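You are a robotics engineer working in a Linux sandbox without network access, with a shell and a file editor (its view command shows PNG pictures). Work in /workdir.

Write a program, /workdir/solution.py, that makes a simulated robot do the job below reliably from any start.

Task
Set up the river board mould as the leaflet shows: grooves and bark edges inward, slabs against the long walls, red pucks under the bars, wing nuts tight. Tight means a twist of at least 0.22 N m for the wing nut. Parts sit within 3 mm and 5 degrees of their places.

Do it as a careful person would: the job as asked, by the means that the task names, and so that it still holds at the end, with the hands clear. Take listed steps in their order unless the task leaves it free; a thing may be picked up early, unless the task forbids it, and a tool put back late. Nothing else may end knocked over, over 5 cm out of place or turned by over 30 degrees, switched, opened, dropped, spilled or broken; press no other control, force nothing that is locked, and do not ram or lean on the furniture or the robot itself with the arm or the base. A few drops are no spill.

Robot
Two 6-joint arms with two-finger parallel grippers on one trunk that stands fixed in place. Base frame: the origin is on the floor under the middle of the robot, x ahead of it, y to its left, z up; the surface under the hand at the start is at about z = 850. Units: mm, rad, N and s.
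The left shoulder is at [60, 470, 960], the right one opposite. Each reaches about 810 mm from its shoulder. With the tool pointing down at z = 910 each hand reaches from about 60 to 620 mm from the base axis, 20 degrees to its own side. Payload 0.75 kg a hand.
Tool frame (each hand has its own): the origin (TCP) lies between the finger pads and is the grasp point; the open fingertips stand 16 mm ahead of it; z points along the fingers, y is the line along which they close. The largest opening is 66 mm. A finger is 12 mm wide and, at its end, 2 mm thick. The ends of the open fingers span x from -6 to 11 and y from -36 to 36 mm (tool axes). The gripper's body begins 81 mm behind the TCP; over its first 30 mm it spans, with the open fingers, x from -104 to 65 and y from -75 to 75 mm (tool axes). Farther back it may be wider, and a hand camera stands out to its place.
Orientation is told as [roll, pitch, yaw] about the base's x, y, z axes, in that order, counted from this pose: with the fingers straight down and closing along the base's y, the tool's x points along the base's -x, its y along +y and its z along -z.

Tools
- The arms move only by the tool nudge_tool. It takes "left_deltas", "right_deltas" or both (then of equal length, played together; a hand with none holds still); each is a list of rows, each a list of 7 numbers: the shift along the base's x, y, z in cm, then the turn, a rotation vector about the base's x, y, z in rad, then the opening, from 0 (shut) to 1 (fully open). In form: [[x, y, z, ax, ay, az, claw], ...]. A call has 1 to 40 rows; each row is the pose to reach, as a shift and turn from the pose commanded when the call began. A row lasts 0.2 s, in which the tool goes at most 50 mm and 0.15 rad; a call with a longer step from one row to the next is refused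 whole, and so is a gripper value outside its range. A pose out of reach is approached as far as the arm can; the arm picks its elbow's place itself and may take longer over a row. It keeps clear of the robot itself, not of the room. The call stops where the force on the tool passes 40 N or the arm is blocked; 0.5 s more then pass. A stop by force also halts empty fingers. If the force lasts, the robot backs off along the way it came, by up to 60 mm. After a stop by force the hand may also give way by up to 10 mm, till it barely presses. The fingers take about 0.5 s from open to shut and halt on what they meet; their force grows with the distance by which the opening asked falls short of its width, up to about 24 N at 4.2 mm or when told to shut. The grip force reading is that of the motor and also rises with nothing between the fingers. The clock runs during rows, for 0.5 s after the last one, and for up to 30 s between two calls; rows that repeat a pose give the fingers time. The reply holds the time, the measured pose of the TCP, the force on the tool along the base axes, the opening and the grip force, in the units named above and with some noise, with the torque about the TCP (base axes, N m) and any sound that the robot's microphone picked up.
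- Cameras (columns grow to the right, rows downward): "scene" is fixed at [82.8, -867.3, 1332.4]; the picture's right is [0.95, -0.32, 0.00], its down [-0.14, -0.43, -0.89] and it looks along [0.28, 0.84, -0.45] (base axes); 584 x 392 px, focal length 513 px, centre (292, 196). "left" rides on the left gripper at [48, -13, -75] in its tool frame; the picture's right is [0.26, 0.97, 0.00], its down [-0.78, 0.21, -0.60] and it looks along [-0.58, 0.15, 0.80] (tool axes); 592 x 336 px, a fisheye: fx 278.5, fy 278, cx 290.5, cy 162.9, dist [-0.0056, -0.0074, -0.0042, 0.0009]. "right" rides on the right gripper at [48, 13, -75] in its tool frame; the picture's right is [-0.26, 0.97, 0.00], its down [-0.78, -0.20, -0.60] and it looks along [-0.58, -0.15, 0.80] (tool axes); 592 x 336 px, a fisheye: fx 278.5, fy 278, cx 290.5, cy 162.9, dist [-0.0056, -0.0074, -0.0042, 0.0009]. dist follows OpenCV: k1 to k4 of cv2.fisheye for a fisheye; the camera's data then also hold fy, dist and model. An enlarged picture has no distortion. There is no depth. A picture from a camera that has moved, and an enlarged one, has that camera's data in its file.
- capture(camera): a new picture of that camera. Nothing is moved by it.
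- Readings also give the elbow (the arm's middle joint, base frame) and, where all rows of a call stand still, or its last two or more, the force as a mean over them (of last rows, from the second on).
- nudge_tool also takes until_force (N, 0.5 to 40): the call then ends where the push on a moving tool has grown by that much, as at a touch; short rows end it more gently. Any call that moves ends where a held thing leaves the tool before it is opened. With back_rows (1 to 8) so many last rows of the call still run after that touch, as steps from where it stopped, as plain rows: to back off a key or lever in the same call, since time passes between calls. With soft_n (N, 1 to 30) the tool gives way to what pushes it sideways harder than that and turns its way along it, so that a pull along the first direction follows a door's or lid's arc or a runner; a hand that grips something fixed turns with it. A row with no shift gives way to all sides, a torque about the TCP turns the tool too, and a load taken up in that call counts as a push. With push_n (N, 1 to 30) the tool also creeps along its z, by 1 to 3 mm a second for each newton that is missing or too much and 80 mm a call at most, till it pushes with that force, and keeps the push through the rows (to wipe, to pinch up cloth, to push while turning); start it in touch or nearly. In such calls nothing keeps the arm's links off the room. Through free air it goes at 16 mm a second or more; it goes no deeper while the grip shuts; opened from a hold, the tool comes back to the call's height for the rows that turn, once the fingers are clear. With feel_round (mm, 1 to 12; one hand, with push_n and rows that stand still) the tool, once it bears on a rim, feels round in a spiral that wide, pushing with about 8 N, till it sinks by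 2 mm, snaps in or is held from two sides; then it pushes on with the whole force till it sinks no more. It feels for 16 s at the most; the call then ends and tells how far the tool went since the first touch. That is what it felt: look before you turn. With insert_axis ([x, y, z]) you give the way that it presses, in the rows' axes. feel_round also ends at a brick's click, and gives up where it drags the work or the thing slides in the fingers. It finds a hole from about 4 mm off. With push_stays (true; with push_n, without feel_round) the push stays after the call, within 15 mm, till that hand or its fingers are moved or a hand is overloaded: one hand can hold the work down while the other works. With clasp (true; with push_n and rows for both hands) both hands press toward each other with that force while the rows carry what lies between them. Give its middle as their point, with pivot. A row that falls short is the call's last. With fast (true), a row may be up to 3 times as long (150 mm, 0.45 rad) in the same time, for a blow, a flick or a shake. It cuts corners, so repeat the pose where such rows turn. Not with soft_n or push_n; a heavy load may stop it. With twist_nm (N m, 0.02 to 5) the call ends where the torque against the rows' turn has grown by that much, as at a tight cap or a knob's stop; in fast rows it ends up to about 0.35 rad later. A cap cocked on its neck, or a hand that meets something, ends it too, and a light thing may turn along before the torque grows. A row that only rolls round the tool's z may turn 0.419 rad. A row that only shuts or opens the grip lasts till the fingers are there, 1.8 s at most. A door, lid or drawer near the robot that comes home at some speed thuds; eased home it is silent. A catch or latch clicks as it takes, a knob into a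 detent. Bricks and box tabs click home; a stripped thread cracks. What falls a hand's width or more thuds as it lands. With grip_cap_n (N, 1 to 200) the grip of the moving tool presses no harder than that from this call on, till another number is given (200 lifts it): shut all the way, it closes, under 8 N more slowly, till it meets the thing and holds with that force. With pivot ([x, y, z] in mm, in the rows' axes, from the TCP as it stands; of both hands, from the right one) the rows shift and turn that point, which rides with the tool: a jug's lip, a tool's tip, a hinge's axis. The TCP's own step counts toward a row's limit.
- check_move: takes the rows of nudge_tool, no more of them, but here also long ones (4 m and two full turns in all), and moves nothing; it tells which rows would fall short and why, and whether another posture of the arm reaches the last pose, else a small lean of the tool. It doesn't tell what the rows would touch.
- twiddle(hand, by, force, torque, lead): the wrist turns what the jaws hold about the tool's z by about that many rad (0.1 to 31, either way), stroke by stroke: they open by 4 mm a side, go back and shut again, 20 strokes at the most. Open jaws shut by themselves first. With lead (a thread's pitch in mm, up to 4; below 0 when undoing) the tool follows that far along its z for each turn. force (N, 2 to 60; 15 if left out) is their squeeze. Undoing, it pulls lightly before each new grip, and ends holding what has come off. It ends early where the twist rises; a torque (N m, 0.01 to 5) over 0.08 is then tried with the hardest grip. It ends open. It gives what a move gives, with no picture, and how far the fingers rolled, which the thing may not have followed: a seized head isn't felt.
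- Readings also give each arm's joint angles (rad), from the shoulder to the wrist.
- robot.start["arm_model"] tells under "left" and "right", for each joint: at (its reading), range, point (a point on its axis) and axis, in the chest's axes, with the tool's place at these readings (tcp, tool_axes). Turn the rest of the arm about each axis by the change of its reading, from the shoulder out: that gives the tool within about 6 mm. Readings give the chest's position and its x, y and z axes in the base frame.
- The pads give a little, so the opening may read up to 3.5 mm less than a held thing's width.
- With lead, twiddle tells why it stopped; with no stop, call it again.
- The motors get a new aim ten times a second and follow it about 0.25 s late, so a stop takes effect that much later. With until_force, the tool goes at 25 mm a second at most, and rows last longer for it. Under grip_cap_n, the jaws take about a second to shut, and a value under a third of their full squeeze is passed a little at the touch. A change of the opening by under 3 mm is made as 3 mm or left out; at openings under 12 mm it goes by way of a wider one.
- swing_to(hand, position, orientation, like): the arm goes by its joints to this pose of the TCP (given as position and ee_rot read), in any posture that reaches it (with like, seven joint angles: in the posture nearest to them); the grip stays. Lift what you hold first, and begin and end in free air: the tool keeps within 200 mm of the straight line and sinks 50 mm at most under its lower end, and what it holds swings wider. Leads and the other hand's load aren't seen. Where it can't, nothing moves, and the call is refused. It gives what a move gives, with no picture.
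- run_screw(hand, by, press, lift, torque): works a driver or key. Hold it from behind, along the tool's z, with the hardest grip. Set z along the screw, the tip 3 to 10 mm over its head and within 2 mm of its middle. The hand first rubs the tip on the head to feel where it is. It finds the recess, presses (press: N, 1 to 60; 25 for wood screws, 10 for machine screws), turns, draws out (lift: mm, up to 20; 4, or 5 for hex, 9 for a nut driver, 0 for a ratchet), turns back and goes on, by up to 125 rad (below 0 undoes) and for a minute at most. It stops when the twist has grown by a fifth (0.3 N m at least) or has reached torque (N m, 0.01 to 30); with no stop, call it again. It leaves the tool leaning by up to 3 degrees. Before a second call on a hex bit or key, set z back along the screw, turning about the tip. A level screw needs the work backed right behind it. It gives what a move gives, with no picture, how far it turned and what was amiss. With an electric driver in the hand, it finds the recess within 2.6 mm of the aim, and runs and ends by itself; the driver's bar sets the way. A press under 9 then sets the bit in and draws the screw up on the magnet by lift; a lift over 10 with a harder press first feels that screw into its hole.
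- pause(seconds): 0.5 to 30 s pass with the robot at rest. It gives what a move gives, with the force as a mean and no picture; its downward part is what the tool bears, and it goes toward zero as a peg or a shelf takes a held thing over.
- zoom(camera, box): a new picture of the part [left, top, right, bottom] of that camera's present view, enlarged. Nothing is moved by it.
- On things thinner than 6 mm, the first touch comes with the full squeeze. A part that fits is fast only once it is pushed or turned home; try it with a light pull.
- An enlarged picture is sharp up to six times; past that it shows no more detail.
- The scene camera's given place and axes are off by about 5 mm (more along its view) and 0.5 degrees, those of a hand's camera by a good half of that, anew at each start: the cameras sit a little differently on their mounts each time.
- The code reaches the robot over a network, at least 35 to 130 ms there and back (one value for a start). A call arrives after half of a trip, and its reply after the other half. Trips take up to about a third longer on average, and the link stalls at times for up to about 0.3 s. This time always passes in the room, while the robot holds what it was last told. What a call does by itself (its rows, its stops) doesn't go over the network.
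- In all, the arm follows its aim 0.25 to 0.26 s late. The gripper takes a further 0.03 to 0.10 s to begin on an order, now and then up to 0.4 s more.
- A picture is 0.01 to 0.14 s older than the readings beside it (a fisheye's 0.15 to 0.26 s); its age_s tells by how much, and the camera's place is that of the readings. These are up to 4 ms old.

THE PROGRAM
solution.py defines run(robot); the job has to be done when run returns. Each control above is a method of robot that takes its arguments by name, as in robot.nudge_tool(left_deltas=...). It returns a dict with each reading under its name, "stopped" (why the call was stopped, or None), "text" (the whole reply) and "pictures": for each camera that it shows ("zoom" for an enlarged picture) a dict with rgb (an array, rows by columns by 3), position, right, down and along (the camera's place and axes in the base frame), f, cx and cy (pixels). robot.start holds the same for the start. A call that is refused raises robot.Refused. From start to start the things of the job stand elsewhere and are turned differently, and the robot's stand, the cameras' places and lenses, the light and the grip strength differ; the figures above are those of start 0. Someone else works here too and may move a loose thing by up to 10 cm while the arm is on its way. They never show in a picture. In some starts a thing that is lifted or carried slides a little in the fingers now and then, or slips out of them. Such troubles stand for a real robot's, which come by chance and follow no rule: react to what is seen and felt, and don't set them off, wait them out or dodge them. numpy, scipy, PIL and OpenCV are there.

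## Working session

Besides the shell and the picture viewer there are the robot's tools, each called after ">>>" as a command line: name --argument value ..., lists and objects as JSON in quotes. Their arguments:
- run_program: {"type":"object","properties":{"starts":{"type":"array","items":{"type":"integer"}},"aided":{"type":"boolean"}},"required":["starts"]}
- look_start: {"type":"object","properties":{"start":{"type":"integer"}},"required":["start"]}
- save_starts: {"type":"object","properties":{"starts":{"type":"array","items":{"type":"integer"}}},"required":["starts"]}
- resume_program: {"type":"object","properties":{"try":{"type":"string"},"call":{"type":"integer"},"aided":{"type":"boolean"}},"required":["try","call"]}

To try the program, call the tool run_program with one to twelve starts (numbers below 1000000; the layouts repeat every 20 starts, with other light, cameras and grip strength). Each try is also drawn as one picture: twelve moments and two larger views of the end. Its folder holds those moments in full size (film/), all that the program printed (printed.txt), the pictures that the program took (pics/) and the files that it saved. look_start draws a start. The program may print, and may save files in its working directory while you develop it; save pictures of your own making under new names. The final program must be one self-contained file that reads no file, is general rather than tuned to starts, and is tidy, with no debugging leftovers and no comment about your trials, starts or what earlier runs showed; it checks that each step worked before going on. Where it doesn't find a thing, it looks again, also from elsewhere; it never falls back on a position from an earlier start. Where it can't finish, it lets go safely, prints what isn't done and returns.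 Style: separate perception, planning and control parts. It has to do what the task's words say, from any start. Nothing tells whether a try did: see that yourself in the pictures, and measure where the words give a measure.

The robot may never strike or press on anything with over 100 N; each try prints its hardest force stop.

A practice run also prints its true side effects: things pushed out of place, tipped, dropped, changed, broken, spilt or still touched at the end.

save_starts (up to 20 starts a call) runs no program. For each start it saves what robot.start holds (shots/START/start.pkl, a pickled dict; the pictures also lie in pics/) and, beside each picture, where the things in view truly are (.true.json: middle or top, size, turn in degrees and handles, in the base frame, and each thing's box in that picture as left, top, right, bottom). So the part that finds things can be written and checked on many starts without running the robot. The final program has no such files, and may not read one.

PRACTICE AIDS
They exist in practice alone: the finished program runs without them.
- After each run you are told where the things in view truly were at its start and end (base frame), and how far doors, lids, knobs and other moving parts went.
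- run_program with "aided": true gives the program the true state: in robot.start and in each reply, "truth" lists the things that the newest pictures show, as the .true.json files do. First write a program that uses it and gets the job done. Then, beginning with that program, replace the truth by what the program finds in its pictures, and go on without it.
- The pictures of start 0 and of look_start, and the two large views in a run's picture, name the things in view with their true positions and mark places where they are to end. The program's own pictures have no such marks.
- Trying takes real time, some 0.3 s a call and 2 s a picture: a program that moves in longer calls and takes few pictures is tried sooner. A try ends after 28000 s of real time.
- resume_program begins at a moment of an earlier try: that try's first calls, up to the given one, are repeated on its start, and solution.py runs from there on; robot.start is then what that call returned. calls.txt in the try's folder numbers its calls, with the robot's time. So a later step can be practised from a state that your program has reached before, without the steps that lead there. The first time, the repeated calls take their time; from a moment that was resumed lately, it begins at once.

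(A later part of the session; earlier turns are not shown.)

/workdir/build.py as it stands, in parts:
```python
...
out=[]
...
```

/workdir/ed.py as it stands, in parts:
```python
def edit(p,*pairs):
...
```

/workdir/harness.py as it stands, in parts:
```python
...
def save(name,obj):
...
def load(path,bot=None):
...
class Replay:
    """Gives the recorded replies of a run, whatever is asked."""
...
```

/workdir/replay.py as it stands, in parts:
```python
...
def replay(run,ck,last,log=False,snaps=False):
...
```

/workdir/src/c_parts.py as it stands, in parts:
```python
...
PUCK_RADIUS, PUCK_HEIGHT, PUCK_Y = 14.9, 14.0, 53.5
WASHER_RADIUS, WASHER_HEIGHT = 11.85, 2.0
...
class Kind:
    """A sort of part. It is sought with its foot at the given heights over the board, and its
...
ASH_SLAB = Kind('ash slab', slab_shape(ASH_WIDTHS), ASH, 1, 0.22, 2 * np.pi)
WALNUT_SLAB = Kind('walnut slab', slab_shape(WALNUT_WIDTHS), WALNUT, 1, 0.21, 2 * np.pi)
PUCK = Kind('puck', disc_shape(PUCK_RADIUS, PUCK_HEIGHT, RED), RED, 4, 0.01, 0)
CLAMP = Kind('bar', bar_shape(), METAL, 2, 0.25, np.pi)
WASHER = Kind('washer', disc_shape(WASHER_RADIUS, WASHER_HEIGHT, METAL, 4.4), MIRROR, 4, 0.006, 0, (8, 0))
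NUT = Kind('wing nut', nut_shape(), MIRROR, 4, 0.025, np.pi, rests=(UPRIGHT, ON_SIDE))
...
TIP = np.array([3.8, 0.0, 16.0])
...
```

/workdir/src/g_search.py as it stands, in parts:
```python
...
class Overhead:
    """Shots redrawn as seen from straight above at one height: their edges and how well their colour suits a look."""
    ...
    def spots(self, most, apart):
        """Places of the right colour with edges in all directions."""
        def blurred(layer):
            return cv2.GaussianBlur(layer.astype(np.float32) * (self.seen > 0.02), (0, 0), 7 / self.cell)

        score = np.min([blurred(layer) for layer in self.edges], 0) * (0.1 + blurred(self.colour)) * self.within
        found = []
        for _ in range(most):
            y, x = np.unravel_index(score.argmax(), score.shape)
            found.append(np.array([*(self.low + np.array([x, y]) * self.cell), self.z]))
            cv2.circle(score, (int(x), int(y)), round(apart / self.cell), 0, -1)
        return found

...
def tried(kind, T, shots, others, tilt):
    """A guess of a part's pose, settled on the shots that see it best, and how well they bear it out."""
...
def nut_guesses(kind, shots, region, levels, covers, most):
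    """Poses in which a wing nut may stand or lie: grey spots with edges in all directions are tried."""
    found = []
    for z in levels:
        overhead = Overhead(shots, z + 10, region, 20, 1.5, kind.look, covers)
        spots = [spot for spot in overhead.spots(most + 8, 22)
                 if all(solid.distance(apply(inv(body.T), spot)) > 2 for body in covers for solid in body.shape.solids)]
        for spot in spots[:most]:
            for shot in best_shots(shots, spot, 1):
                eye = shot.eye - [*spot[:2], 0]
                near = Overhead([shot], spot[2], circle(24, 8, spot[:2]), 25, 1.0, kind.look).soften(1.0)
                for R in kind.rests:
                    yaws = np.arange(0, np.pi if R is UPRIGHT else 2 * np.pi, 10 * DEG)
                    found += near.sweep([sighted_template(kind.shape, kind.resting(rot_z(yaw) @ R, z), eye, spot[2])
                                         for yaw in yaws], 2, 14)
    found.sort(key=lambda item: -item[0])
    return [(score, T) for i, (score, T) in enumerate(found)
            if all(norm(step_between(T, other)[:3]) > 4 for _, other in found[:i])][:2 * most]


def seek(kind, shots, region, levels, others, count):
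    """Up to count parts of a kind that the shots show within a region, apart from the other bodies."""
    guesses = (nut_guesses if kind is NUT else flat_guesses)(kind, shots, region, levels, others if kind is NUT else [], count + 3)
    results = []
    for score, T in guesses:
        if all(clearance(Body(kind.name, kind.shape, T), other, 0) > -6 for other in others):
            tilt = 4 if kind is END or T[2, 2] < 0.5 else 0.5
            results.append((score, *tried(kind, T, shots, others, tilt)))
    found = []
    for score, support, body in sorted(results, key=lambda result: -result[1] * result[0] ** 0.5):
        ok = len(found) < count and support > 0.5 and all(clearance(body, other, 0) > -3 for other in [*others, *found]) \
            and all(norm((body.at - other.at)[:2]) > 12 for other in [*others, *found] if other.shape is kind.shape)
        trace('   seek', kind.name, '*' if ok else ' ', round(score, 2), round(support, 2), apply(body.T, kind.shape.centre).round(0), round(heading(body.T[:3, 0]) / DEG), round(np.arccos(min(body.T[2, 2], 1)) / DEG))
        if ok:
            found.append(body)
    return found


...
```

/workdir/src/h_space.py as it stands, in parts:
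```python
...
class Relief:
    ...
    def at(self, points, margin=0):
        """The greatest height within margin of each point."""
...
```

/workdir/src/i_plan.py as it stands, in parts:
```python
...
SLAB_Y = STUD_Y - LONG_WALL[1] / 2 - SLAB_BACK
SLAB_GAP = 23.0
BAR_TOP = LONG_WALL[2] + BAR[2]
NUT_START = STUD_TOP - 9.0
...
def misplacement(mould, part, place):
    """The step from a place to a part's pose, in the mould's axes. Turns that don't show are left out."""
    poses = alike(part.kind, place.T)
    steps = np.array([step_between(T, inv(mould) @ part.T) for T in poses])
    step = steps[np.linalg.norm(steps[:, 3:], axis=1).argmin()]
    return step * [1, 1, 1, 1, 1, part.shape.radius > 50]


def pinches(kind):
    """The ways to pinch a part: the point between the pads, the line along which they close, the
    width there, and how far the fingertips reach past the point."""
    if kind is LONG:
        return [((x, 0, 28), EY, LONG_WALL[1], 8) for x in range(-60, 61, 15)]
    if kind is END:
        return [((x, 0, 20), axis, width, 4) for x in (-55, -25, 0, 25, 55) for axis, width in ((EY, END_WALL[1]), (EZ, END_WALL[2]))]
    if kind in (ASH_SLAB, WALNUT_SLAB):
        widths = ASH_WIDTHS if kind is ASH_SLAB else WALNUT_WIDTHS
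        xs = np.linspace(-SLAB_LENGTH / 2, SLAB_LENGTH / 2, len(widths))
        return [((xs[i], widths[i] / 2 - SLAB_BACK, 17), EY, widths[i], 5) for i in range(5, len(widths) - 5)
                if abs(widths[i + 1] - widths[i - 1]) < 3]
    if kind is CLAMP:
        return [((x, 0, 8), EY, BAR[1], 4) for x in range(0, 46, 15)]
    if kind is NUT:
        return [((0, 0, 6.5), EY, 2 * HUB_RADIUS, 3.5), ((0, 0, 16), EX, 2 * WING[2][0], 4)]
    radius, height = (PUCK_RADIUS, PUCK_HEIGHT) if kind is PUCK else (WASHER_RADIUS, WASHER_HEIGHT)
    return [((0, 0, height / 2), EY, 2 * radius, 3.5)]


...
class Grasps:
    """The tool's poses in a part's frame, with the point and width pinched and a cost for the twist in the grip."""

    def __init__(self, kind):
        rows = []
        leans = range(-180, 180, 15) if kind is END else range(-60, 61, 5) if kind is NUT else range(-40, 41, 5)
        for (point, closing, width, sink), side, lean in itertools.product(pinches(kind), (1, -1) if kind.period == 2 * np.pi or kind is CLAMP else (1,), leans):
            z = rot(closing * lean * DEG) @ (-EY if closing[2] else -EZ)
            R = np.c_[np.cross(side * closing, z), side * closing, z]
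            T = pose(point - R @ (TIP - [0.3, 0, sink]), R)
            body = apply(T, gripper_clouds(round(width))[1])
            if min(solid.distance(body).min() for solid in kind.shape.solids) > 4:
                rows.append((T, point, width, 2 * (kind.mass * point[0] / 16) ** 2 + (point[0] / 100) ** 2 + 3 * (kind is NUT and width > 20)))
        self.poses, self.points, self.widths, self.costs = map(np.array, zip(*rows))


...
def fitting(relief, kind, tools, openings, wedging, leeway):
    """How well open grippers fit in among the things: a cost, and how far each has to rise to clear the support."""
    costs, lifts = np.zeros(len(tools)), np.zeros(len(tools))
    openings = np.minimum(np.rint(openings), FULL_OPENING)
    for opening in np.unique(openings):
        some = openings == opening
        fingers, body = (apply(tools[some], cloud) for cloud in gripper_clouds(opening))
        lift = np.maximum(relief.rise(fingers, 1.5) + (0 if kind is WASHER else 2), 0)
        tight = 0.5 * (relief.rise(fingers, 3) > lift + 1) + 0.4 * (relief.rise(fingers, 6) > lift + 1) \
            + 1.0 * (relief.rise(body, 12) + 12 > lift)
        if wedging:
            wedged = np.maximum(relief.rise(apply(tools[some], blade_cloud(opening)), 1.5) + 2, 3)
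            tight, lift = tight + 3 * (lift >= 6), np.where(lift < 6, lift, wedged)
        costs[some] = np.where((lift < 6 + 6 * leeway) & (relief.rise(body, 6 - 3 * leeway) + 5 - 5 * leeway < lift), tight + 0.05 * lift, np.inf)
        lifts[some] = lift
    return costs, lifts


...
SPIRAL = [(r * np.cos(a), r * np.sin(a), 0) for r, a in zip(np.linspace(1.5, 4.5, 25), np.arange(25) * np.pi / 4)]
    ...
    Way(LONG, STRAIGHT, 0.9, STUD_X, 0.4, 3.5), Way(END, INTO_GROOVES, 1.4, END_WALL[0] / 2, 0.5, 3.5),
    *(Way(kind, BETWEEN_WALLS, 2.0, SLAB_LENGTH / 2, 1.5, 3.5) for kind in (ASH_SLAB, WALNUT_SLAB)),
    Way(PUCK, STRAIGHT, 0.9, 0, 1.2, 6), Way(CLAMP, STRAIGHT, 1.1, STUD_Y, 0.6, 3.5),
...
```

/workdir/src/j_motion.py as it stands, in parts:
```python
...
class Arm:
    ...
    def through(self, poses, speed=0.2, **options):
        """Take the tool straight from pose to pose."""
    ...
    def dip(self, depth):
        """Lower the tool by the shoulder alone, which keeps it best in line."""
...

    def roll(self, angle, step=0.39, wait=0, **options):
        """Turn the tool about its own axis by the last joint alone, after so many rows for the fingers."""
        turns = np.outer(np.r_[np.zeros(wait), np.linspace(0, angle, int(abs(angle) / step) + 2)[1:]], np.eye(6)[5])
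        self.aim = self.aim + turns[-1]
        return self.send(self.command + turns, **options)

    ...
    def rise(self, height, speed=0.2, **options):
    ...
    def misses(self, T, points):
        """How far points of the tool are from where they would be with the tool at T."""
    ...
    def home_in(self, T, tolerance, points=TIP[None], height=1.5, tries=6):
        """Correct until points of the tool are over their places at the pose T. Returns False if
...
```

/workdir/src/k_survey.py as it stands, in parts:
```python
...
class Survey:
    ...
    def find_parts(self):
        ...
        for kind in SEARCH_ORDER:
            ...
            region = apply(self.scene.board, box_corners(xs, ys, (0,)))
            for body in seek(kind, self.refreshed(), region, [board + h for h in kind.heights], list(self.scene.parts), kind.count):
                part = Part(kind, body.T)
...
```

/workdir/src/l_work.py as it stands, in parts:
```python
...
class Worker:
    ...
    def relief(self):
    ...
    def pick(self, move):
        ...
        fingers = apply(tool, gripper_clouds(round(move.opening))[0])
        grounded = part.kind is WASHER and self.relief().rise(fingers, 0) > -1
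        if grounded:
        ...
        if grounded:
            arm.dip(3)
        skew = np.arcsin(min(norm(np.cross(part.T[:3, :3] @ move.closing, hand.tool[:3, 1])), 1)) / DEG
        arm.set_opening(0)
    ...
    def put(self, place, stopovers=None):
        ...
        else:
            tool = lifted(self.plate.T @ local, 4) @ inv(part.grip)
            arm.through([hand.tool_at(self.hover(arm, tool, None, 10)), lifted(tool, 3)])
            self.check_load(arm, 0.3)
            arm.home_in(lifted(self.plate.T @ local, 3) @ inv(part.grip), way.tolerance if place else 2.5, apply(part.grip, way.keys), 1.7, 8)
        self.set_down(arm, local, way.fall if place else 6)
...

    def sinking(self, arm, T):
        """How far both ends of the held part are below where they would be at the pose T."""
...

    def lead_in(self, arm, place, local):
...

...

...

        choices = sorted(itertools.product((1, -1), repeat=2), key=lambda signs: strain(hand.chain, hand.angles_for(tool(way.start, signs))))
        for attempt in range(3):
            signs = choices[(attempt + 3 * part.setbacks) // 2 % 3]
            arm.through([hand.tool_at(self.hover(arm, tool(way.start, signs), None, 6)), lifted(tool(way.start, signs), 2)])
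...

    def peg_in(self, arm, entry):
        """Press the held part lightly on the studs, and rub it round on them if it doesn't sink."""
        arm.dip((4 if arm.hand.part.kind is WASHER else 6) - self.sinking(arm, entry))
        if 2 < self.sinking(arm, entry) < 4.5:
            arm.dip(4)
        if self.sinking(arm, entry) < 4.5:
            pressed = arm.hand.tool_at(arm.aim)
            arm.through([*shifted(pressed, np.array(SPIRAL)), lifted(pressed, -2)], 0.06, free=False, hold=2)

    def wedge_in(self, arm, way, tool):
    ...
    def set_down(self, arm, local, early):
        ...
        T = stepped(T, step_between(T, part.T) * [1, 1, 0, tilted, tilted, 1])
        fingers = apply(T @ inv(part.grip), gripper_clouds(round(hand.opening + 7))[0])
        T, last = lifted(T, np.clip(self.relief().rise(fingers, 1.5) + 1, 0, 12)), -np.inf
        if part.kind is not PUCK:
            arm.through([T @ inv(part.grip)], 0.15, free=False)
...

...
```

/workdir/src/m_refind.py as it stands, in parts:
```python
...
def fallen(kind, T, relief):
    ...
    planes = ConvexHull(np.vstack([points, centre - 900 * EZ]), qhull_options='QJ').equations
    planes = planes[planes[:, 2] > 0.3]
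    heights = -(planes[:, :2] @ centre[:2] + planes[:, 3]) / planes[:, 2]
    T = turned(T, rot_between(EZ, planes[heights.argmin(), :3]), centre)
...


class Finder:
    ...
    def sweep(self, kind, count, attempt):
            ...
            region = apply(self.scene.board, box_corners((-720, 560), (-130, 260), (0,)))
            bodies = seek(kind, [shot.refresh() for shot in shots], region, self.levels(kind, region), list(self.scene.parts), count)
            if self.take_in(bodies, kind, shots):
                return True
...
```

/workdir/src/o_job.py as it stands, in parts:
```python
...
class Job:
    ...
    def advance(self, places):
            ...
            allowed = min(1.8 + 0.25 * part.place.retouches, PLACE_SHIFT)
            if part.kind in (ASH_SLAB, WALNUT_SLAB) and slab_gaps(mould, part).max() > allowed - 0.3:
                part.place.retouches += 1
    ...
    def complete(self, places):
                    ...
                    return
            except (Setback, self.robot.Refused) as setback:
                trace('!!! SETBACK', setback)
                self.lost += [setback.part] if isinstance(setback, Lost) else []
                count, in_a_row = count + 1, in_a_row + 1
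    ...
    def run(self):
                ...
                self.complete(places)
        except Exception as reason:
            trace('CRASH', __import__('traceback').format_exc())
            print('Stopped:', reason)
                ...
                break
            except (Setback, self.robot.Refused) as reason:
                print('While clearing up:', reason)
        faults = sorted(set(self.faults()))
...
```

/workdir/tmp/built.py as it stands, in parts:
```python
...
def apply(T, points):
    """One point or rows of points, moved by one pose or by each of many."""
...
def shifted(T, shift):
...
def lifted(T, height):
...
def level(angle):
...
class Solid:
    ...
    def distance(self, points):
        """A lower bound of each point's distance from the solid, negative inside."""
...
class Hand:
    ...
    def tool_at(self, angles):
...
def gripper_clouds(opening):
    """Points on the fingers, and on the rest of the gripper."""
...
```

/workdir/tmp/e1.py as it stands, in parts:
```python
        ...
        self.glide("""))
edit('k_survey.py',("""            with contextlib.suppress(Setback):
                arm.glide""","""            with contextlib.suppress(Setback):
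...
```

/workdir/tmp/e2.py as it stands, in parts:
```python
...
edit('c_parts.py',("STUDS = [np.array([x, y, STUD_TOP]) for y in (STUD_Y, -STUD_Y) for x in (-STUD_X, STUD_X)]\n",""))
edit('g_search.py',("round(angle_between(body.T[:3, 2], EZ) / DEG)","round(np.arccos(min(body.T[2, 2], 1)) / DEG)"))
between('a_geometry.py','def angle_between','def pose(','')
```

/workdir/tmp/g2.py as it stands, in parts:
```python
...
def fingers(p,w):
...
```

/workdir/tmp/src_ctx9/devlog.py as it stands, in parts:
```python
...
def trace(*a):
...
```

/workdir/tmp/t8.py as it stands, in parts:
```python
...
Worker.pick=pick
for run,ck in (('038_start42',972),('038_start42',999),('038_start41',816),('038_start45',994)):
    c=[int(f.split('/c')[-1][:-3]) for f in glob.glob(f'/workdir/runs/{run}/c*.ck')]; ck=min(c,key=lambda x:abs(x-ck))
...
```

```bash
cd /workdir && python3 - <<'EOF'
from ed import *
edit('src/j_motion.py',
('''    def roll(self, angle,''','''    def press(self, sinking, step, enough=np.inf):
        """Dip bit by bit till the tool bears lightly on something, which is expected where sinking()
        is zero, or till it has sunk enough. Returns whether it has."""
        last = -np.inf
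        for count in range(5):
            sunk = sinking()
            if sunk > enough or -0.5 < sunk < last + 0.7:
                return sunk > enough
            self.dip(step if count else step - 1 - min(sunk, 0))
            last = sunk
        return sinking() > enough

    def roll(self, angle,'''))
edit('src/l_work.py',
('''        arm.dip((4 if arm.hand.part.kind is WASHER else 6) - self.sinking(arm, entry))
        if 2 < self.sinking(arm, entry) < 4.5:
            arm.dip(4)
        if self.sinking(arm, entry) < 4.5:
            pressed = arm.hand.tool_at(arm.aim)
            arm.through([*shifted(pressed, np.array(SPIRAL)), lifted(pressed, -2)], 0.06, free=False, hold=2)
''','''        sinking, step = functools.partial(self.sinking, arm, entry), 3 if arm.hand.part.kind is WASHER else 4.5
        if not arm.press(sinking, step, 4.5):
            pressed = arm.hand.tool_at(arm.aim)
            arm.through([*shifted(pressed, np.array(SPIRAL)), lifted(pressed, -1)], 0.06, free=False, hold=2)
            if sinking() > 2:
                arm.press(sinking, step, 4.5)
'''),
("        for attempt in range(3):\n            signs","        for attempt in range(3 if len(way.steps) else 5):\n            signs"),
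("grounded = part.kind is WASHER and self.relief().rise(fingers, 0) > -1","grounded = part.kind is WASHER and fingers[:, 2].min() > part.at[2] - 1.2"),
("            arm.dip(3)\n","            arm.press(lambda: arm.misses(tool, TIP)[2] + 1, 2.5)\n"))
edit('src/m_refind.py',
("    planes = planes[planes[:, 2] > 0.3]\n","    planes = np.vstack([planes[planes[:, 2] > 0.3], [0, 0, 1, -1e4]])\n"))
edit('src/i_plan.py',
('''    return step * [1, 1, 1, 1, 1, part.shape.radius > 50]
''','''    if part.kind in SLABS and abs(step[0]) < 6 and abs(step[2]) < 3:
        step[0] = np.clip(step[0], -SLAB_PLAY, SLAB_PLAY)
    return step * [1, 1, 1, 1, 1, part.shape.radius > 50]
'''),
('''Turns that don't show are left out."""''','''Turns that don't show are left out,
    and a slab that lies between the end walls is no farther along than they let it."""'''),
("SLAB_GAP = 23.0\n","SLAB_GAP, SLAB_PLAY = 23.0, 1.5\n"),
("    if kind in (ASH_SLAB, WALNUT_SLAB):\n","    if kind in SLABS:\n"),
("SLAB_LENGTH / 2, 1.5, 3.5) for kind in (ASH_SLAB, WALNUT_SLAB))","SLAB_LENGTH / 2, SLAB_PLAY, 3.5) for kind in SLABS)"))
edit('src/c_parts.py',
("PUCK = Kind(","SLABS = (ASH_SLAB, WALNUT_SLAB)\nPUCK = Kind("))
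edit('src/o_job.py',
("part.kind in (ASH_SLAB, WALNUT_SLAB)","part.kind in SLABS"))
EOF
cat src/h_space.py | sed -n 1,134p
```

```text
from g_search import *
# ======================================================================================
# Planning 1: free space, reach, routes and places to look from
# ======================================================================================

BOARD_TOP, TABLE_TOP = -PLATE_HEIGHT, -PLATE_HEIGHT - BOARD_THICKNESS
FURNITURE = solid_shape(box_corners(*BOARD, (TABLE_TOP, BOARD_TOP)))
KEEP_OUT = solid_shape(np.vstack([box_corners((-200, 300), (256, 520), (TABLE_TOP,)), box_corners((-200, 300), (405, 520), (300,))]),
                       box_corners((610, 800), (-150, 400), (TABLE_TOP, 150)), box_corners((-950, -770), (-150, 400), (TABLE_TOP, 150)))


class Relief:
    """The height of the table and all that stands on it, on a grid."""

    CELL, LOW, SIZE = 1.5, np.array([90.0, -850.0]), (480, 1200)

    def __init__(self, board, bodies):
        self.heights = np.full(self.SIZE, board[2, 3] + TABLE_TOP, np.float32)
        self.grown, self.board_top = {0: self.heights}, board[2, 3] + BOARD_TOP
        for shape, T in [(FURNITURE, board), (KEEP_OUT, board), *((body.shape, body.T) for body in bodies)]:
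            for solid in shape.solids:
                self._draw(solid, T)

    def _cells(self, points):
        return np.array([np.clip((points[..., i] - self.LOW[i]) / self.CELL + 0.5, 0, self.SIZE[i] - 1).astype(np.int32) for i in (0, 1)])

    def _draw(self, solid, T):
        corners = apply(T, solid.corners)
        low, high = self._cells(corners.min(0)), self._cells(corners.max(0)) + 1
        xs, ys = ((np.arange(a, b) * self.CELL + start).astype(np.float32) for a, b, start in zip(low, high, self.LOW))
        xs, normals = xs[:, None], solid.normals @ T[:3, :3].T
        inside = functools.reduce(np.logical_and, (a * xs + c < 0.3 - b * ys for a, b, c in ConvexHull(corners[:, :2]).equations.tolist()))
        tops = ((d - a * xs - b * ys) / c for a, b, c, d in np.c_[normals, solid.offsets + normals @ T[:3, 3]].tolist() if c > 0.2)
        window = self.heights[low[0]:high[0], low[1]:high[1]]
        np.maximum(window, functools.reduce(np.minimum, tops), out=window, where=inside)

    def at(self, points, margin=0):
        """The greatest height within margin of each point."""
        if margin not in self.grown:
            size = 2 * round(margin / self.CELL) + 1
            self.grown[margin] = cv2.dilate(self.heights, cv2.getStructuringElement(cv2.MORPH_ELLIPSE, (size, size)))
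        return self.grown[margin][tuple(self._cells(points))]

    def rise(self, points, margin):
        """How far each cloud of points has to rise to be over all that lies within margin of it."""
        return (self.at(points, margin) - points[..., 2]).max(-1)


@functools.lru_cache(maxsize=None)
def gripper_clouds(opening):
    """Points on the fingers, and on the rest of the gripper."""
    solids = [*gripper_shape(opening).solids, Solid(CAMERA_BODY)]
    fingers = np.vstack([solid.surface_points(6.0) for solid in solids[0:3:2]])
    rest = np.vstack([solid.surface_points(14.0) for solid in [solids[1], *solids[3:]]])
    return thinned(fingers, 2.0), thinned(rest[rest[:, 2] > -170], 7.0)


def blade_cloud(opening):
    """Points on the fingers without their sloping flanks, which can wedge a loose thing aside."""
    x, y, z = gripper_clouds(opening)[0].T
    return np.c_[x, np.sign(y) * np.clip(opening / 2 + 2, np.abs(y) - 8, np.abs(y)), z]


def tool_cloud(hand, opening=None):
    """Points on the gripper and on what it holds, in the tool's frame."""
    held = [apply(hand.part.grip, hand.part.shape.cloud)] if hand.part else []
    return np.vstack([*gripper_clouds(round(max(hand.opening if opening is None else opening, 0))), *held])


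def strain(chain, angles, leeway=0):
    """A cost of postures that grows towards the arm's limits, and is infinite at them."""
    room = np.minimum(angles - chain.limits[0], chain.limits[1] - angles)
    cost = (np.maximum(1 - room / [0.3, 0.3, 0.45, 0.3, 0.3, 0.4], 0) ** 2 * [1, 1, 3, 1, 1, 1]).sum(-1)
    return np.where((room > [0.03, 0.03, 0.08 - 0.23 * leeway, 0.03, 0.03, 0.1]).all(-1), cost, np.inf)


def raised_angles(hand, angles, heights):
    """Joint angles that hold the tool so much higher, and nearer to the shoulder where it is out of reach."""
    chain = hand.chain
    T = lifted(chain.forward(angles), heights)
    wrist = chain.wrist(T)
    reach = np.maximum(np.linalg.norm(chain.wrist(chain.forward(angles)), axis=-1), sum(chain.lengths[1:3]) - 10)
    share = np.sqrt(np.maximum(reach ** 2 - wrist[..., 2] ** 2, 1)) / np.linalg.norm(wrist[..., :2], axis=-1)
    raised = chain.inverse(shifted(T, wrist * [1, 1, 0] * (np.minimum(share, 1)[..., None] - 1)))
    return np.clip(angles + wrap(raised - angles), *chain.limits)


def arched(heights):
    """The lowest arch that lies over a row of heights."""
    stations = np.arange(len(heights))
    points = np.vstack([np.c_[stations, heights], [[0, -1], [stations[-1], -1]]])
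    corners = np.sort(ConvexHull(points).vertices)[:-2]
    return np.interp(stations, corners, heights[corners])


def route(hand, relief, goal, cloud, gap=22, margin=18):
    """A path of joint angles to the goal that arches over everything on the way, and over a part
    that may have been moved there."""
    direct = np.linspace(hand.angles, goal, int(np.abs(goal - hand.angles) @ [35, 35, 25, 12, 12, 9]) + 3)
    heights = np.zeros(len(direct))
    for _ in range(3):
        points = apply(hand.tool_at(raised_angles(hand, direct, heights)), cloud)
        rise = np.maximum(relief.rise(points, margin), relief.board_top + LONG_WALL[2] - 8 - points[..., 2].min(-1))
        heights = arched(np.clip(heights + rise + gap, heights, 250))
    return [*raised_angles(hand, direct, heights), goal]


def viewpoints(hand, target, distance, yaw=None):
    """Joint angles from which the camera sees the target clear of the fingers, the best first.
    Steep views are preferred, and the tool's yaw is to be near the given one."""
    radial = heading(target - hand.chain.shoulder)
    turns, leans = np.meshgrid(np.arange(-165, 166, 15) * DEG, np.arange(-20, 61, 5) * DEG)
    turns, leans = turns.ravel(), leans.ravel()
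    R = rot_z(radial) @ axis_turns(1, -leans) @ axis_turns(2, turns) @ TOOL_DOWN
    sight = R @ hand.mount[:3, :3] @ unit([0, -0.3, 1])
    angles = hand.chain.inverse(pose(target - sight * distance - R @ hand.mount[:3, 3], R))
    wanted = radial + wrap(-hand.angles[5]) if yaw is None else yaw
    cost = 4 * np.arccos(-sight[:, 2]) ** 2 + strain(hand.chain, angles) \
        + np.abs(wrap(radial + turns - wanted)) * (0.3 if yaw is None else 3)
    return [angles[i] for i in np.argsort(cost) if np.isfinite(cost[i])]


def lookout(hand, tool, targets):
    """A pose of the loaded tool near the given one, from which its camera sees past the load to the targets."""
    view = View(hand.lens, Frame(np.eye(4)))
    points = (targets[:, None] + box_corners((-7, 0, 7), (-7, 0, 7), (0, -8))).reshape(-1, 3)
    reach = np.linspace(-1, 1, 7) * (60 if hand.part.shape.radius > 50 else 30)
    shifts = box_corners(reach, reach, (0, 25))
    costs = np.linalg.norm(shifts, axis=1) / 120 + strain(hand.chain, hand.angles_for(shifted(tool, shifts))) / 4
    for i, T in enumerate(shifted(tool, shifts)):
        view.camera.T, view.screens = T @ hand.mount, [hand.gripper(T), Body('load', hand.part.shape, T @ hand.part.grip, 2)]
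        seen = (view.shows(points, 8) & ~view.hidden(points)).reshape(len(targets), -1).mean(1)
        costs[i] -= seen.max() + seen.mean()
    return shifted(tool, shifts[costs.argmin()]) if np.isfinite(costs.min()) else toolTraceback (most recent call last):
  File "<stdin>", line 2, in <module>
  File "/workdir/ed.py", line 2, in edit
    p='/workdir/src/'+p; s=open(p).read()
                           ~~~~^^^
FileNotFoundError: [Errno 2] No such file or directory: '/workdir/src/src/j_motion.py'
```

```bash
cd /workdir && python3 - <<'EOF'
from ed import *
edit('j_motion.py',
('''    def roll(self, angle,''','''    def press(self, sinking, step, enough=np.inf):
        """Dip bit by bit till the tool bears lightly on something, which is expected where sinking()
        is zero, or till it has sunk enough. Returns whether it has."""
        last = -np.inf
        for count in range(5):
            sunk = sinking()
            if sunk > enough or -0.5 < sunk < last + 0.7:
                return sunk > enough
            self.dip(step if count else step - 1 - min(sunk, 0))
            last = sunk
        return sinking() > enough

    def roll(self, angle,'''))
edit('l_work.py',
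('''        arm.dip((4 if arm.hand.part.kind is WASHER else 6) - self.sinking(arm, entry))
        if 2 < self.sinking(arm, entry) < 4.5:
            arm.dip(4)
        if self.sinking(arm, entry) < 4.5:
            pressed = arm.hand.tool_at(arm.aim)
            arm.through([*shifted(pressed, np.array(SPIRAL)), lifted(pressed, -2)], 0.06, free=False, hold=2)
''','''        sinking, step = functools.partial(self.sinking, arm, entry), 3 if arm.hand.part.kind is WASHER else 4.5
        if not arm.press(sinking, step, 4.5):
            pressed = arm.hand.tool_at(arm.aim)
            arm.through([*shifted(pressed, np.array(SPIRAL)), lifted(pressed, -1)], 0.06, free=False, hold=2)
            if sinking() > 2:
                arm.press(sinking, step, 4.5)
'''),
("        for attempt in range(3):\n            signs","        for attempt in range(3 if len(way.steps) else 5):\n            signs"),
("grounded = part.kind is WASHER and self.relief().rise(fingers, 0) > -1","grounded = part.kind is WASHER and fingers[:, 2].min() > part.at[2] - 1.2"),
("            arm.dip(3)\n","            arm.press(lambda: arm.misses(tool, TIP)[2] + 1, 2.5)\n"),
('''            tool = lifted(self.plate.T @ local, 4) @ inv(part.grip)
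''','''            height = self.finger_room(hand, self.plate.T @ local) + 3
            tool = lifted(self.plate.T @ local, height + 1) @ inv(part.grip)
'''),
("arm.home_in(lifted(self.plate.T @ local, 3) @ inv(part.grip), way","arm.home_in(lifted(self.plate.T @ local, height) @ inv(part.grip), way"),
('''        fingers = apply(T @ inv(part.grip), gripper_clouds(round(hand.opening + 7))[0])
        T, last = lifted(T, np.clip(self.relief().rise(fingers, 1.5) + 1, 0, 12)), -np.inf
''','''        T, last = lifted(T, self.finger_room(hand, T)), -np.inf
'''),
('''    def sinking(self, arm, T):''','''    def finger_room(self, hand, T):
        """How far the held part has to stay over the pose T, for the fingers to have room to open."""
        fingers = apply(T @ inv(hand.part.grip), gripper_clouds(round(hand.opening + 7))[0])
        return np.clip(self.relief().rise(fingers, 1.5) + 1, 0, 12)

    def sinking(self, arm, T):'''))
edit('m_refind.py',
("    planes = planes[planes[:, 2] > 0.3]\n","    planes = np.vstack([planes[planes[:, 2] > 0.3], [0, 0, 1, -1e4]])\n"))
edit('i_plan.py',
('''    return step * [1, 1, 1, 1, 1, part.shape.radius > 50]
''','''    if part.kind in SLABS and abs(step[0]) < 6 and abs(step[2]) < 3:
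        step[0] = np.clip(step[0], -SLAB_PLAY, SLAB_PLAY)
    return step * [1, 1, 1, 1, 1, part.shape.radius > 50]
'''),
('''Turns that don't show are left out."""''','''Turns that don't show are left out,
    and a slab that lies between the end walls is no farther along than they let it."""'''),
("SLAB_GAP = 23.0\n","SLAB_GAP, SLAB_PLAY = 23.0, 1.5\n"),
("    if kind in (ASH_SLAB, WALNUT_SLAB):\n","    if kind in SLABS:\n"),
("SLAB_LENGTH / 2, 1.5, 3.5) for kind in (ASH_SLAB, WALNUT_SLAB))","SLAB_LENGTH / 2, SLAB_PLAY, 3.5) for kind in SLABS)"),
('''    radius, height = (PUCK_RADIUS, PUCK_HEIGHT) if kind is PUCK else (WASHER_RADIUS, WASHER_HEIGHT)
    return [((0, 0, height / 2), EY, 2 * radius, 3.5)]
''','''    if kind is PUCK:
        return [((0, 0, PUCK_HEIGHT / 2), EY, 2 * PUCK_RADIUS, 3.5)]
    return [((0, 0, WASHER_HEIGHT / 2), EY, 2 * WASHER_RADIUS, sink) for sink in (3.5, 6.5)]
'''),
('''                rows.append((T, point, width, 2 * (kind.mass * point[0] / 16) ** 2 + (point[0] / 100) ** 2 + 3 * (kind is NUT and width > 20)))
''','''                twist = 2 * (kind.mass * point[0] / 16) ** 2 + (point[0] / 100) ** 2
                rows.append((T, point, width, twist + 3 * (kind is NUT and width > 20) + 0.6 * (kind is WASHER and sink < 5)))
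'''),
("a cost for the twist in the grip","a cost for a less sure grip"),
("        costs[some] = np.where((lift < 6 + 6 * leeway) & (relief.rise(body, 6 - 3 * leeway) + 5 - 5 * leeway < lift), tight + 0.05 * lift, np.inf)\n",
'''        fits = (lift < (9 if kind is WASHER else 6) + 6 * leeway) & (relief.rise(body, 6 - 3 * leeway) + 5 - 5 * leeway < lift)
        costs[some] = np.where(fits, tight + 0.05 * lift, np.inf)
'''))
edit('c_parts.py',
("PUCK = Kind(","SLABS = (ASH_SLAB, WALNUT_SLAB)\nPUCK = Kind("))
edit('o_job.py',
("part.kind in (ASH_SLAB, WALNUT_SLAB)","part.kind in SLABS"),
('''            except (Setback, self.robot.Refused) as setback:
                trace('!!! SETBACK', setback)
''','''            except Unfinished:
                raise
            except Exception as setback:
                trace('!!! SETBACK', setback, '' if isinstance(setback, Setback) else 'CRASH' + __import__('traceback').format_exc())
'''),
("            except (Setback, self.robot.Refused) as reason:\n","            except Exception as reason:\n"))
EOF
cat harness.py; cat src/devlog.py; cat build.py
```

```text
"""Development harness: logging, call counting, checkpoints."""
import sys,os,time,pickle,copyreg,io,glob
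sys.path[:0]=['/workdir','/workdir/src']
import devlog; from devlog import L,trace
import c_parts, numpy as np, cv2
KINDS={k.name:k for k in vars(c_parts).values() if isinstance(k,c_parts.Kind)}
class Bot:
    def __init__(s,robot):
        s.r=robot; s.start=robot.start; s.Refused=robot.Refused; s.last=robot.start
        L.out=open('log.txt','w'); L.t0=time.time(); L.snap=snap; L.rec=rec; L.ck=save; os.makedirs('snap',exist_ok=True)
    def __getattr__(s,name):
        f=getattr(s.r,name)
        def call(**k):
            r=f(**k); L.calls+=1; L.clock=r.get('clock',L.clock); s.last=r
            if name=='zoom': L.pics+=1
            with open('replies.pk','ab') as g: pickle.dump((L.calls,name,{**r,'pictures':{c:{**p,'rgb':cv2.imencode('.png',p['rgb'])[1]} for c,p in r.get('pictures',{}).items()}}),g)
            if r.get('stopped'): trace('STOPPED',name,r['stopped'])
            t=r.get('text','')
            for w in ('sound','heard','thud','click','crack'):
                if w in t: trace('SOUND',[l for l in t.split('\n') if w in l][0][:200]); break
            return r
        return call
class P(pickle.Pickler):
    def persistent_id(s,o):
        if isinstance(o,(Bot,Replay)): return 'bot'
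        if isinstance(o,c_parts.Kind) and o.name in KINDS: return 'kind:'+o.name
        for k in KINDS.values():
            if o is k.shape: return 'shape:'+k.name
    def reducer_override(s,o):
        if isinstance(o,np.ndarray) and o.ndim==3 and o.shape[0]>300 and o.dtype==np.float32:
            return (unpack,(cv2.imencode('.png',np.clip(o*256,0,65535).astype(np.uint16))[1].tobytes(),))
        return NotImplemented
def unpack(b): return cv2.imdecode(np.frombuffer(b,np.uint8),-1).astype(np.float32)/256
def save(name,obj):
    with open(f'{name}.ck','wb') as f: P(f).dump((L.calls,obj))
    trace('CK',name,'call',L.calls)
def load(path,bot=None):
    class U(pickle.Unpickler):
        def persistent_load(s,p):
            if p=='bot': return bot
            a,b=p.split(':'); return KINDS[b] if a=='kind' else KINDS[b].shape
    L.calls,obj=U(open(path,'rb')).load(); return obj
def snap(shot,bodies,label='',others=()):
    from viz import draw
    im=draw(shot,list(bodies),list(others),label=f'{L.calls} {label}')
    cv2.imwrite(f'snap/{L.calls:04d}_{label.replace(" ","_")}.jpg',im,[cv2.IMWRITE_JPEG_QUALITY,90])
def rec(a):
    n=a.hand.name; r=a.reply
    with open('rec.txt','a') as f: print(L.calls,L.clock,int(n=='right'),*np.r_[a.command,a.hand.angles,a.bias,r[n+'_force'],r[n+'_moment'],a.hand.load_torques(a.hand.angles)*a.bearing].round(5),file=f)

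class Replay:
    """Gives the recorded replies of a run, whatever is asked."""
    class Refused(Exception): pass
    class End(BaseException): pass
    def __init__(s,run,last=10**9):
        s.replies={}; s.end=last
        with open(f'/workdir/runs/{run}/replies.pk','rb') as f:
            while True:
                try: n,name,r=pickle.load(f)
                except EOFError: break
                s.replies[n]=(name,r)
    def reply(s,n):
        r=s.replies[n][1]
        return {**r,'pictures':{c:{**p,'rgb':cv2.imdecode(p['rgb'],-1)} for c,p in r['pictures'].items()}}
    def __getattr__(s,name):
        def call(**k):
            L.calls+=1
            if L.calls>s.end or L.calls not in s.replies or s.replies[L.calls][0]!=name: raise Replay.End(L.calls,name)
            L.clock=s.replies[L.calls][1].get('clock',L.clock)
            return s.reply(L.calls)
        return call
"""Development only: trace() and snapshot() lines are stripped by build.py."""
import numpy as np, time
np.set_printoptions(precision=2,suppress=True,linewidth=200)
class L: out=None; clock=0; calls=0; pics=0; t0=time.time(); snap=None
def trace(*a):
    if L.out: print(f'[{L.calls} {L.clock:.0f}s {time.time()-L.t0:.0f}r]',*a,file=L.out,flush=True)
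def snapshot(*a,**k):
    if L.snap: L.snap(*a,**k)
def record(arm):
    if L.rec: L.rec(arm)
def checkpoint(*a):
    if L.ck: L.ck(*a)
L.rec=None; L.ck=None
"""Concatenates src/ into one file without the development lines."""
import glob,re,sys,ast
HEAD=open('/workdir/src/header.txt').read()
out=[]
for f in sorted(glob.glob('/workdir/src/[a-z]_*.py')):
    keep=[]
    for l in open(f).read().split('\n'):
        if re.match(r'from [a-z]_\w+ import \*|from devlog',l) or re.match(r'\s*(trace|snapshot|record|checkpoint)\(',l) or l.endswith('# dev'): continue
        keep.append(l)
    out.append('\n'.join(keep).strip('\n'))
s=HEAD+'\n\n\n'.join(out)+'\n'
s=re.sub(r'\n{4,}','\n\n\n',s)
ast.parse(s)
open(sys.argv[1] if len(sys.argv)>1 else '/workdir/solution.py','w').write(s)
print(len(s.split('\n')),'lines')
```

```bash
cd /workdir && cat > tmp/t41.py <<'EOF'
import sys; sys.path.insert(0,'/workdir')
from replay import *
import m_refind
def grab(kind,shots,region,levels,others,count):
    save('/workdir/tmp/seek41',(kind,shots,region,levels,others,count)); raise Replay.End()
m_refind.seek=grab
replay('038_start41',941,1100)
EOF
python3 tmp/t41.py; cat > tmp/t41b.py <<'EOF'
import sys; sys.path.insert(0,'/workdir')
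from replay import *
kind,shots,region,levels,others,count=load('/workdir/tmp/seek41.ck',None)
print(levels,len(shots))
z=levels[0]
o=Overhead(shots,z+10,region,20,1.5,kind.look,others)
def blurred(layer): return cv2.GaussianBlur(layer.astype(np.float32)*(o.seen>0.02),(0,0),7/o.cell)
e=np.min([blurred(l) for l in o.edges],0); c=blurred(o.colour)
for s in o.spots(25,22):
    x,y=np.rint((s[:2]-o.low)/o.cell).astype(int)
    print(s.round(0),e[y,x].round(2),c[y,x].round(2),all(solid.distance(apply(inv(b.T),s))>2 for b in others for solid in b.shape.solids))
im=np.hstack([np.clip(e*600,0,255),np.clip(o.colour*255,0,255),np.clip(e*(0.1+c)*900,0,255)]).astype(np.uint8)
cv2.imwrite('/workdir/tmp/a.png',im)
EOF
python3 tmp/t41b.py; grep "seek wing nut" runs/038_start41/log.txt | head -14 | cut -c1-120
```

```text
END 
[np.float64(862.0020770608027), np.float64(879.0020770608027), np.float64(904.0020770608027), np.float64(919.0020770608027), np.float64(935.0020770608027), np.float64(850.0020770608027)] 6
[294.   0. 872.] 0.15 0.97 True
[ 539. -283.  872.] 0.19 0.58 True
[ 333. -261.  872.] 0.2 0.52 True
[ 402. -270.  872.] 0.2 0.51 True
[ 471. -277.  872.] 0.19 0.51 True
[ 281. -105.  872.] 0.09 0.93 True
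[ 537. -336.  872.] 0.11 0.66 True
[291. -37. 872.] 0.08 0.94 True
[ 272. -201.  872.] 0.07 0.98 True
[683.  36. 872.] 0.08 0.86 True
[680.  71. 872.] 0.07 0.82 True
[ 282. -394.  872.] 0.06 0.98 True
[ 537. -363.  872.] 0.09 0.57 True
[ 266. -271.  872.] 0.05 0.99 True
[ 336. -409.  872.] 0.15 0.27 True
[668.  90. 872.] 0.07 0.65 True
[ 275. -127.  872.] 0.05 0.96 True
[665.  53. 872.] 0.06 0.76 True
[ 633. -459.  872.] 0.06 0.73 True
[ 264. -300.  872.] 0.04 0.98 True
[ 291. -360.  872.] 0.04 0.94 True
[663.  24. 872.] 0.05 0.84 True
[681.  -3. 872.] 0.04 0.94 True
[ 261. -385.  872.] 0.04 0.97 True
[ 624. -372.  872.] 0.04 0.86 True
[43 91s 287r]    seek wing nut * 0.84 0.77 [ 419. -334.  870.] -72 90
[43 91s 287r]    seek wing nut * 0.77 0.76 [ 394. -333.  872.] 84 0
[43 91s 287r]    seek wing nut * 0.79 0.72 [ 324. -325.  872.] 84 0
[43 91s 287r]    seek wing nut   0.57 0.49 [ 534. -347.  872.] 82 0
[43 91s 287r]    seek wing nut   0.64 0.44 [ 404. -326.  870.] 21 91
[43 91s 287r]    seek wing nut   0.57 0.35 [ 401. -332.  870.] 58 90
[43 91s 287r]    seek wing nut   0.69 0.32 [ 422. -329.  872.] 150 0
[43 91s 287r]    seek wing nut   0.46 0.36 [ 403. -329.  870.] 36 89
[43 91s 287r]    seek wing nut   0.44 0.34 [684. 264. 870.] -43 90
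[43 91s 287r]    seek wing nut   0.5 0.25 [ 407. -331.  872.] 36 0
[43 91s 287r]    seek wing nut   0.43 0.25 [ 329. -326.  870.] 87 91
[43 91s 287r]    seek wing nut   0.39 0.24 [670. 263. 870.] -30 90
[43 91s 287r]    seek wing nut   0.41 0.23 [ 329. -332.  871.] -98 90
[842 1602s 3192r]    seek wing nut * 0.6 0.65 [ 419. -333.  870.] -72 90
```

View /workdir/tmp/a.png

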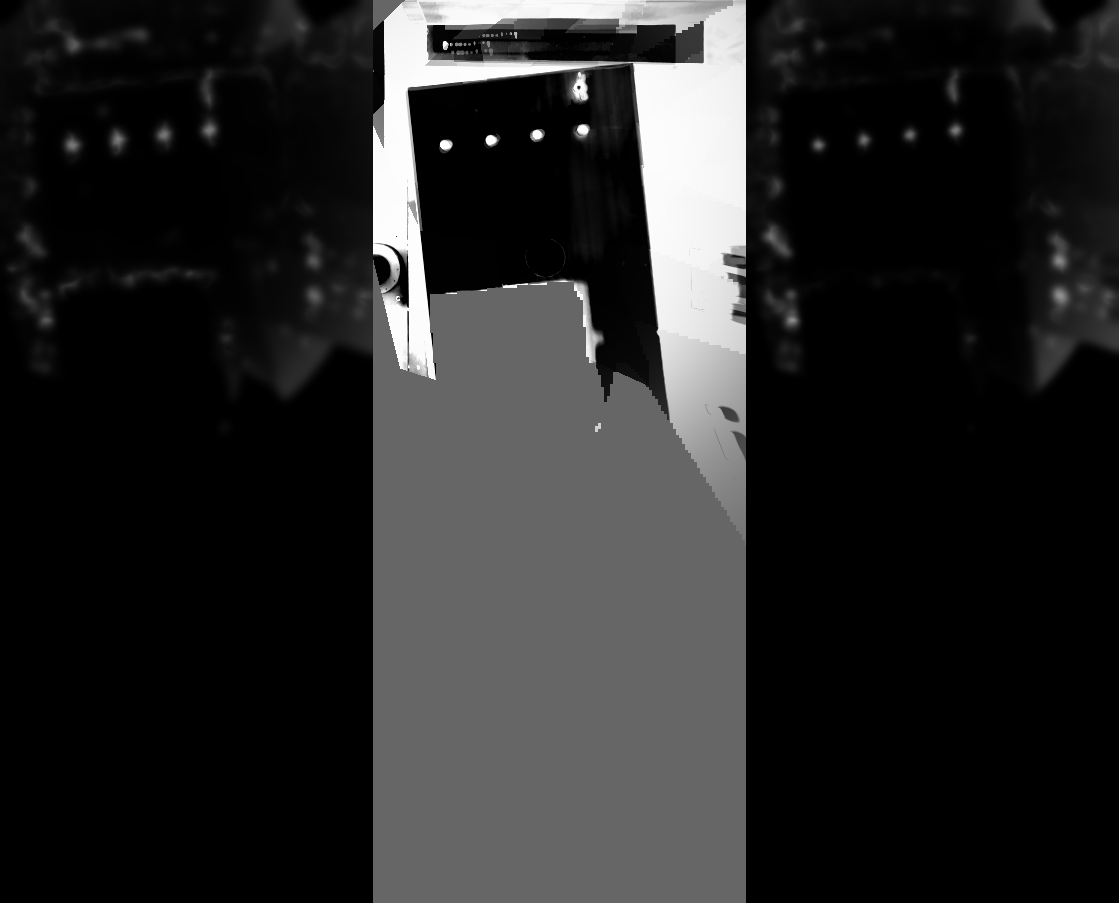

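```bash
cd /workdir && python3 - <<'EOF'
from ed import *
edit('g_search.py',
('''    found = []
    for z in levels:
        overhead = Overhead(shots, z + 10, region, 20, 1.5, kind.look, covers)
        spots = [spot for spot in overhead.spots(most + 8, 22)
''','''    found = []
    for z, count in zip(levels, [most + 8] + [most] * len(levels)):
        overhead = Overhead(shots, z + 10, region, 20, 1.5, kind.look, covers)
        spots = [spot for spot in overhead.spots(count + 8, 22)
'''),
("        for spot in spots[:most]:","        for spot in spots[:count]:"),
("found[:i])][:2 * most]","found[:i])][:2 * most + 4]"),
("grey spots with edges in all directions are tried.","grey spots with edges in all directions are tried,\n    most of them on the first level."),
("def seek(kind, shots, region, levels, others, count):","def seek(kind, shots, region, levels, others, count, least=0.5):"),
("support > 0.5 and all(clearance","support > least and all(clearance"))
edit('k_survey.py',
("list(self.scene.parts), kind.count):","list(self.scene.parts), kind.count, 0.42):"))
edit('m_refind.py',
("list(self.scene.parts), count)\n            if self.take_in","list(self.scene.parts), count,\n                          0.5 - 0.07 * attempt)\n            if self.take_in"))
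EOF
cat > tmp/t41c.py <<'EOF'
import sys; sys.path.insert(0,'/workdir')
from replay import *
kind,shots,region,levels,others,count=load('/workdir/tmp/seek41.ck',None)
L.out=sys.stdout; L.t0=time.time()
seek(kind,shots,region,levels,others,count)
EOF
python3 tmp/t41c.py | cut -c1-120
```

```text
[955 0s 15r]    seek wing nut * 0.64 0.51 [ 534. -347.  872.] 82 0
[955 0s 15r]    seek wing nut   0.6 0.33 [298. -37. 872.] 85 0
[955 0s 15r]    seek wing nut   0.56 0.33 [304. -30. 912.] -92 89
[955 0s 15r]    seek wing nut   0.58 0.3 [301.  -6. 889.] 79 0
[955 0s 15r]    seek wing nut   0.57 0.31 [304. -33. 927.] -92 90
[955 0s 15r]    seek wing nut   0.58 0.3 [299.   1. 872.] 84 0
[955 0s 15r]    seek wing nut   0.55 0.3 [ 292. -100.  872.] 84 0
[955 0s 15r]    seek wing nut   0.57 0.29 [299.   5. 860.] 84 0
[955 0s 15r]    seek wing nut   0.55 0.27 [299. -26. 889.] 79 0
[955 0s 15r]    seek wing nut   0.57 0.25 [304. -21. 929.] 84 0
[955 0s 15r]    seek wing nut   0.55 0.24 [ 284. -109.  914.] 90 0
[955 0s 15r]    seek wing nut   0.57 0.24 [304. -14. 914.] 84 0
```

```bash
cd /workdir && X="learn\|seek\|home [1-9]\|CK\|slips\| fit "; lr2(){ W=140 ./lr $1 $2 $3 "$X" | uniq; ./lg runs/$1 | grep '!!!' | awk -v a=$2 -v b=$3 '{n=substr($1,2)+0; if(n>=a&&n<=b)print}' | cut -c1-100; echo; }; lr2 038_start47 250 305; lr2 038_start42 290 303; lr2 038_start47 630 644; lr2 038_start59 296 308
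```

```text
[250 467s] saw EW 0.93 [-0.85 -3.01 0.05 -0.01 0.01 -0.22]
[250 467s] placed [1.4 -1.22 0.05 -0. -0.01 -0.4]
[250 467s] === move EW right place 1.2 [-25. -0. 20.] lean 15
[253 479s] saw EW 0.76 [0.82 1.49 -0.01 -0. -0. 0.08]
[253 479s] home 0 [0.02 2.2 -7.61] 0.5
[255 483s] home 0 [0.93 0.86 -1.02] 0.3
[256 484s] shut 19.2 20.0 skew 0.2
[258 487s] saw EW 0.72 [-0.03 0.42 -0.63 -0.69 0.17 -0.15]
[258 487s] release cost 0.17855200593418113
[261 502s] saw EW 0.42 [-0.68 -0.26 -4.59 0.25 3.31 0.08]
[262 502s] mould 0.84
[264 508s] saw EW 0.72 [-3.22 -0.45 0.26 -0.04 0.07 -0.07]
[264 508s] home 0 [3.85 1.3 -3.8 3.92 1.81 -3.36] 0.2
[268 513s] slide 3.5 1.8
[269 514s] slide 6.0 5.1
[270 515s] slide 8.5 7.6
[271 516s] slide 11.0 10.4
[274 520s] slide 3.5 0.9
[275 521s] slide 6.0 2.1
[279 529s] saw EW 0.61 [-2.76 -0.04 4.08 0.09 0.62 0.04]
[279 529s] misses [-7.3 -1.26 11.39 -7.28 -1.13 10.61]
[281 533s] misses [-4.29 -3.45 -12.2 -4.07 -2.06 -16.99]
[282 533s] saw EW 0.45 [0.15 -0.4 -0.3 -0.06 -0.46 -0.04]
[282 533s] misses [-4.47 -3.1 -11.24 -4.2 -1.62 -17.36]
[283 535s] misses [-4.84 -3.49 -11.28 -4.57 -1.92 -17.21]
[284 535s] saw EW 0.43 [-0.31 -0.02 -0.06 0. 0.11 -0.01]
[284 535s] misses [-4.52 -3.49 -11.38 -4.26 -1.89 -16.99]
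[285 538s] misses [-5.28 -4.29 -11.21 -4.98 -2.32 -16.62]
[286 538s] saw EW 0.47 [-0.56 -0.01 -0.05 0. 0.08 -0.02]
[286 538s] misses [-4.72 -4.31 -11.27 -4.42 -2.28 -16.45]
[287 540s] misses [-5.68 -4.56 -11.04 -5.36 -2.53 -16.86]
[288 540s] saw EW 0.41 [-0.93 0.06 -0.13 0.03 0.26 -0.01]
[288 540s] misses [-4.74 -4.63 -11.28 -4.44 -2.58 -16.35]
[291 545s] saw EW 0.75 [4.85 -0.65 4.36 -1.27 -11.23 -0.29]
[291 545s] release cost 0.13568874832724548
[294 558s] saw EW 0.66 [-3. 6.6 1.94 0.38 0.16 -0.08]
[296 561s] saw EW 0.67 [-0.03 0.03 0.12 0.06 0.02 -0.02]
[296 561s] home 0 [-0.4 1.21 -5.98 -0.86 1.01 -6.12] 0.2
[299 564s] misses [-1.12 -1.01 -1.28 -1.22 -1.06 -1.42]
[303 569s] saw EW 0.77 [1.1 -2.01 0.03 -0.01 -0. -0.01]
[303 569s] placed [0.15 2.84 0.03 0. -0.01 0.02]
[288 540s] !!! SETBACK the part does not go down

[290 607s] slide 17.08522846493102 10.0
[295 613s] saw walnut 0.68 [-2.26 0.32 0.05 -0.01 -0. 0.17]
[295 613s] pushed 10.607083306739725 [0.77 1.73]
[295 613s] === move ash left place 5.3 [-13.9 -1.25 17.] lean 30
[298 627s] saw ash 0.77 [0.09 -0.43 -0.01 0. 0. -0.14]
[298 627s] home 0 [0.44 -0.51 -6.68] 0.1
[299 629s] home 0 [0.04 1.25 -0.08] 0.2
[300 630s] shut 43.5 44.5 skew 0.2
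[302 632s] saw ash 0.89 [0.08 -0.05 -0.82 0.11 0.85 -0.1]
[302 632s] release cost inf
[302 632s] !!! SETBACK the grip does not suit the place

[630 1169s] slide 17.269819546142994 9.9
[635 1176s] saw walnut 0.72 [-2.48 -0.01 0.02 -0.01 -0. 0.13]
[635 1176s] pushed 11.015328568627249 [0.67 1.35]
[635 1176s] === move ash left place 7.6 [-13.9 -1.25 17.] lean 35
[638 1185s] saw ash 0.95 [0.17 0.11 -0.01 -0. 0. 0.03]
[638 1185s] home 0 [2.16 1.39 -6.53] 0.6
[640 1188s] home 0 [0.35 1.32 -0.79] 0.2
[641 1190s] shut 43.7 44.5 skew 0.1
[643 1192s] saw ash 0.95 [-0.03 0.08 -0.82 0.01 -0.19 -0.08]
[643 1192s] release cost inf
[643 1192s] !!! SETBACK the grip does not suit the place

[299 600s] refind [0.8, 0.65]
[299 600s] found walnut [372.13 -19.95 878.99] -95.72040560542308 [0. -0. 1.]
[299 600s] === move ash left place 5.3 [-13.9 -1.25 17.] lean 30
[302 619s] saw ash 0.74 [0.11 -0.05 0. 0. 0. -0.]
[302 619s] home 0 [1.76 2.04 -7.56] 0.3
[304 622s] home 0 [0.09 -0.27 -1.33] 0.1
[305 623s] shut 43.6 44.5 skew 0.1
[307 625s] saw ash 0.88 [-0.07 -0.05 -0.93 0.12 0.81 -0.03]
[307 625s] release cost inf
[307 625s] !!! SETBACK the grip does not suit the place
```

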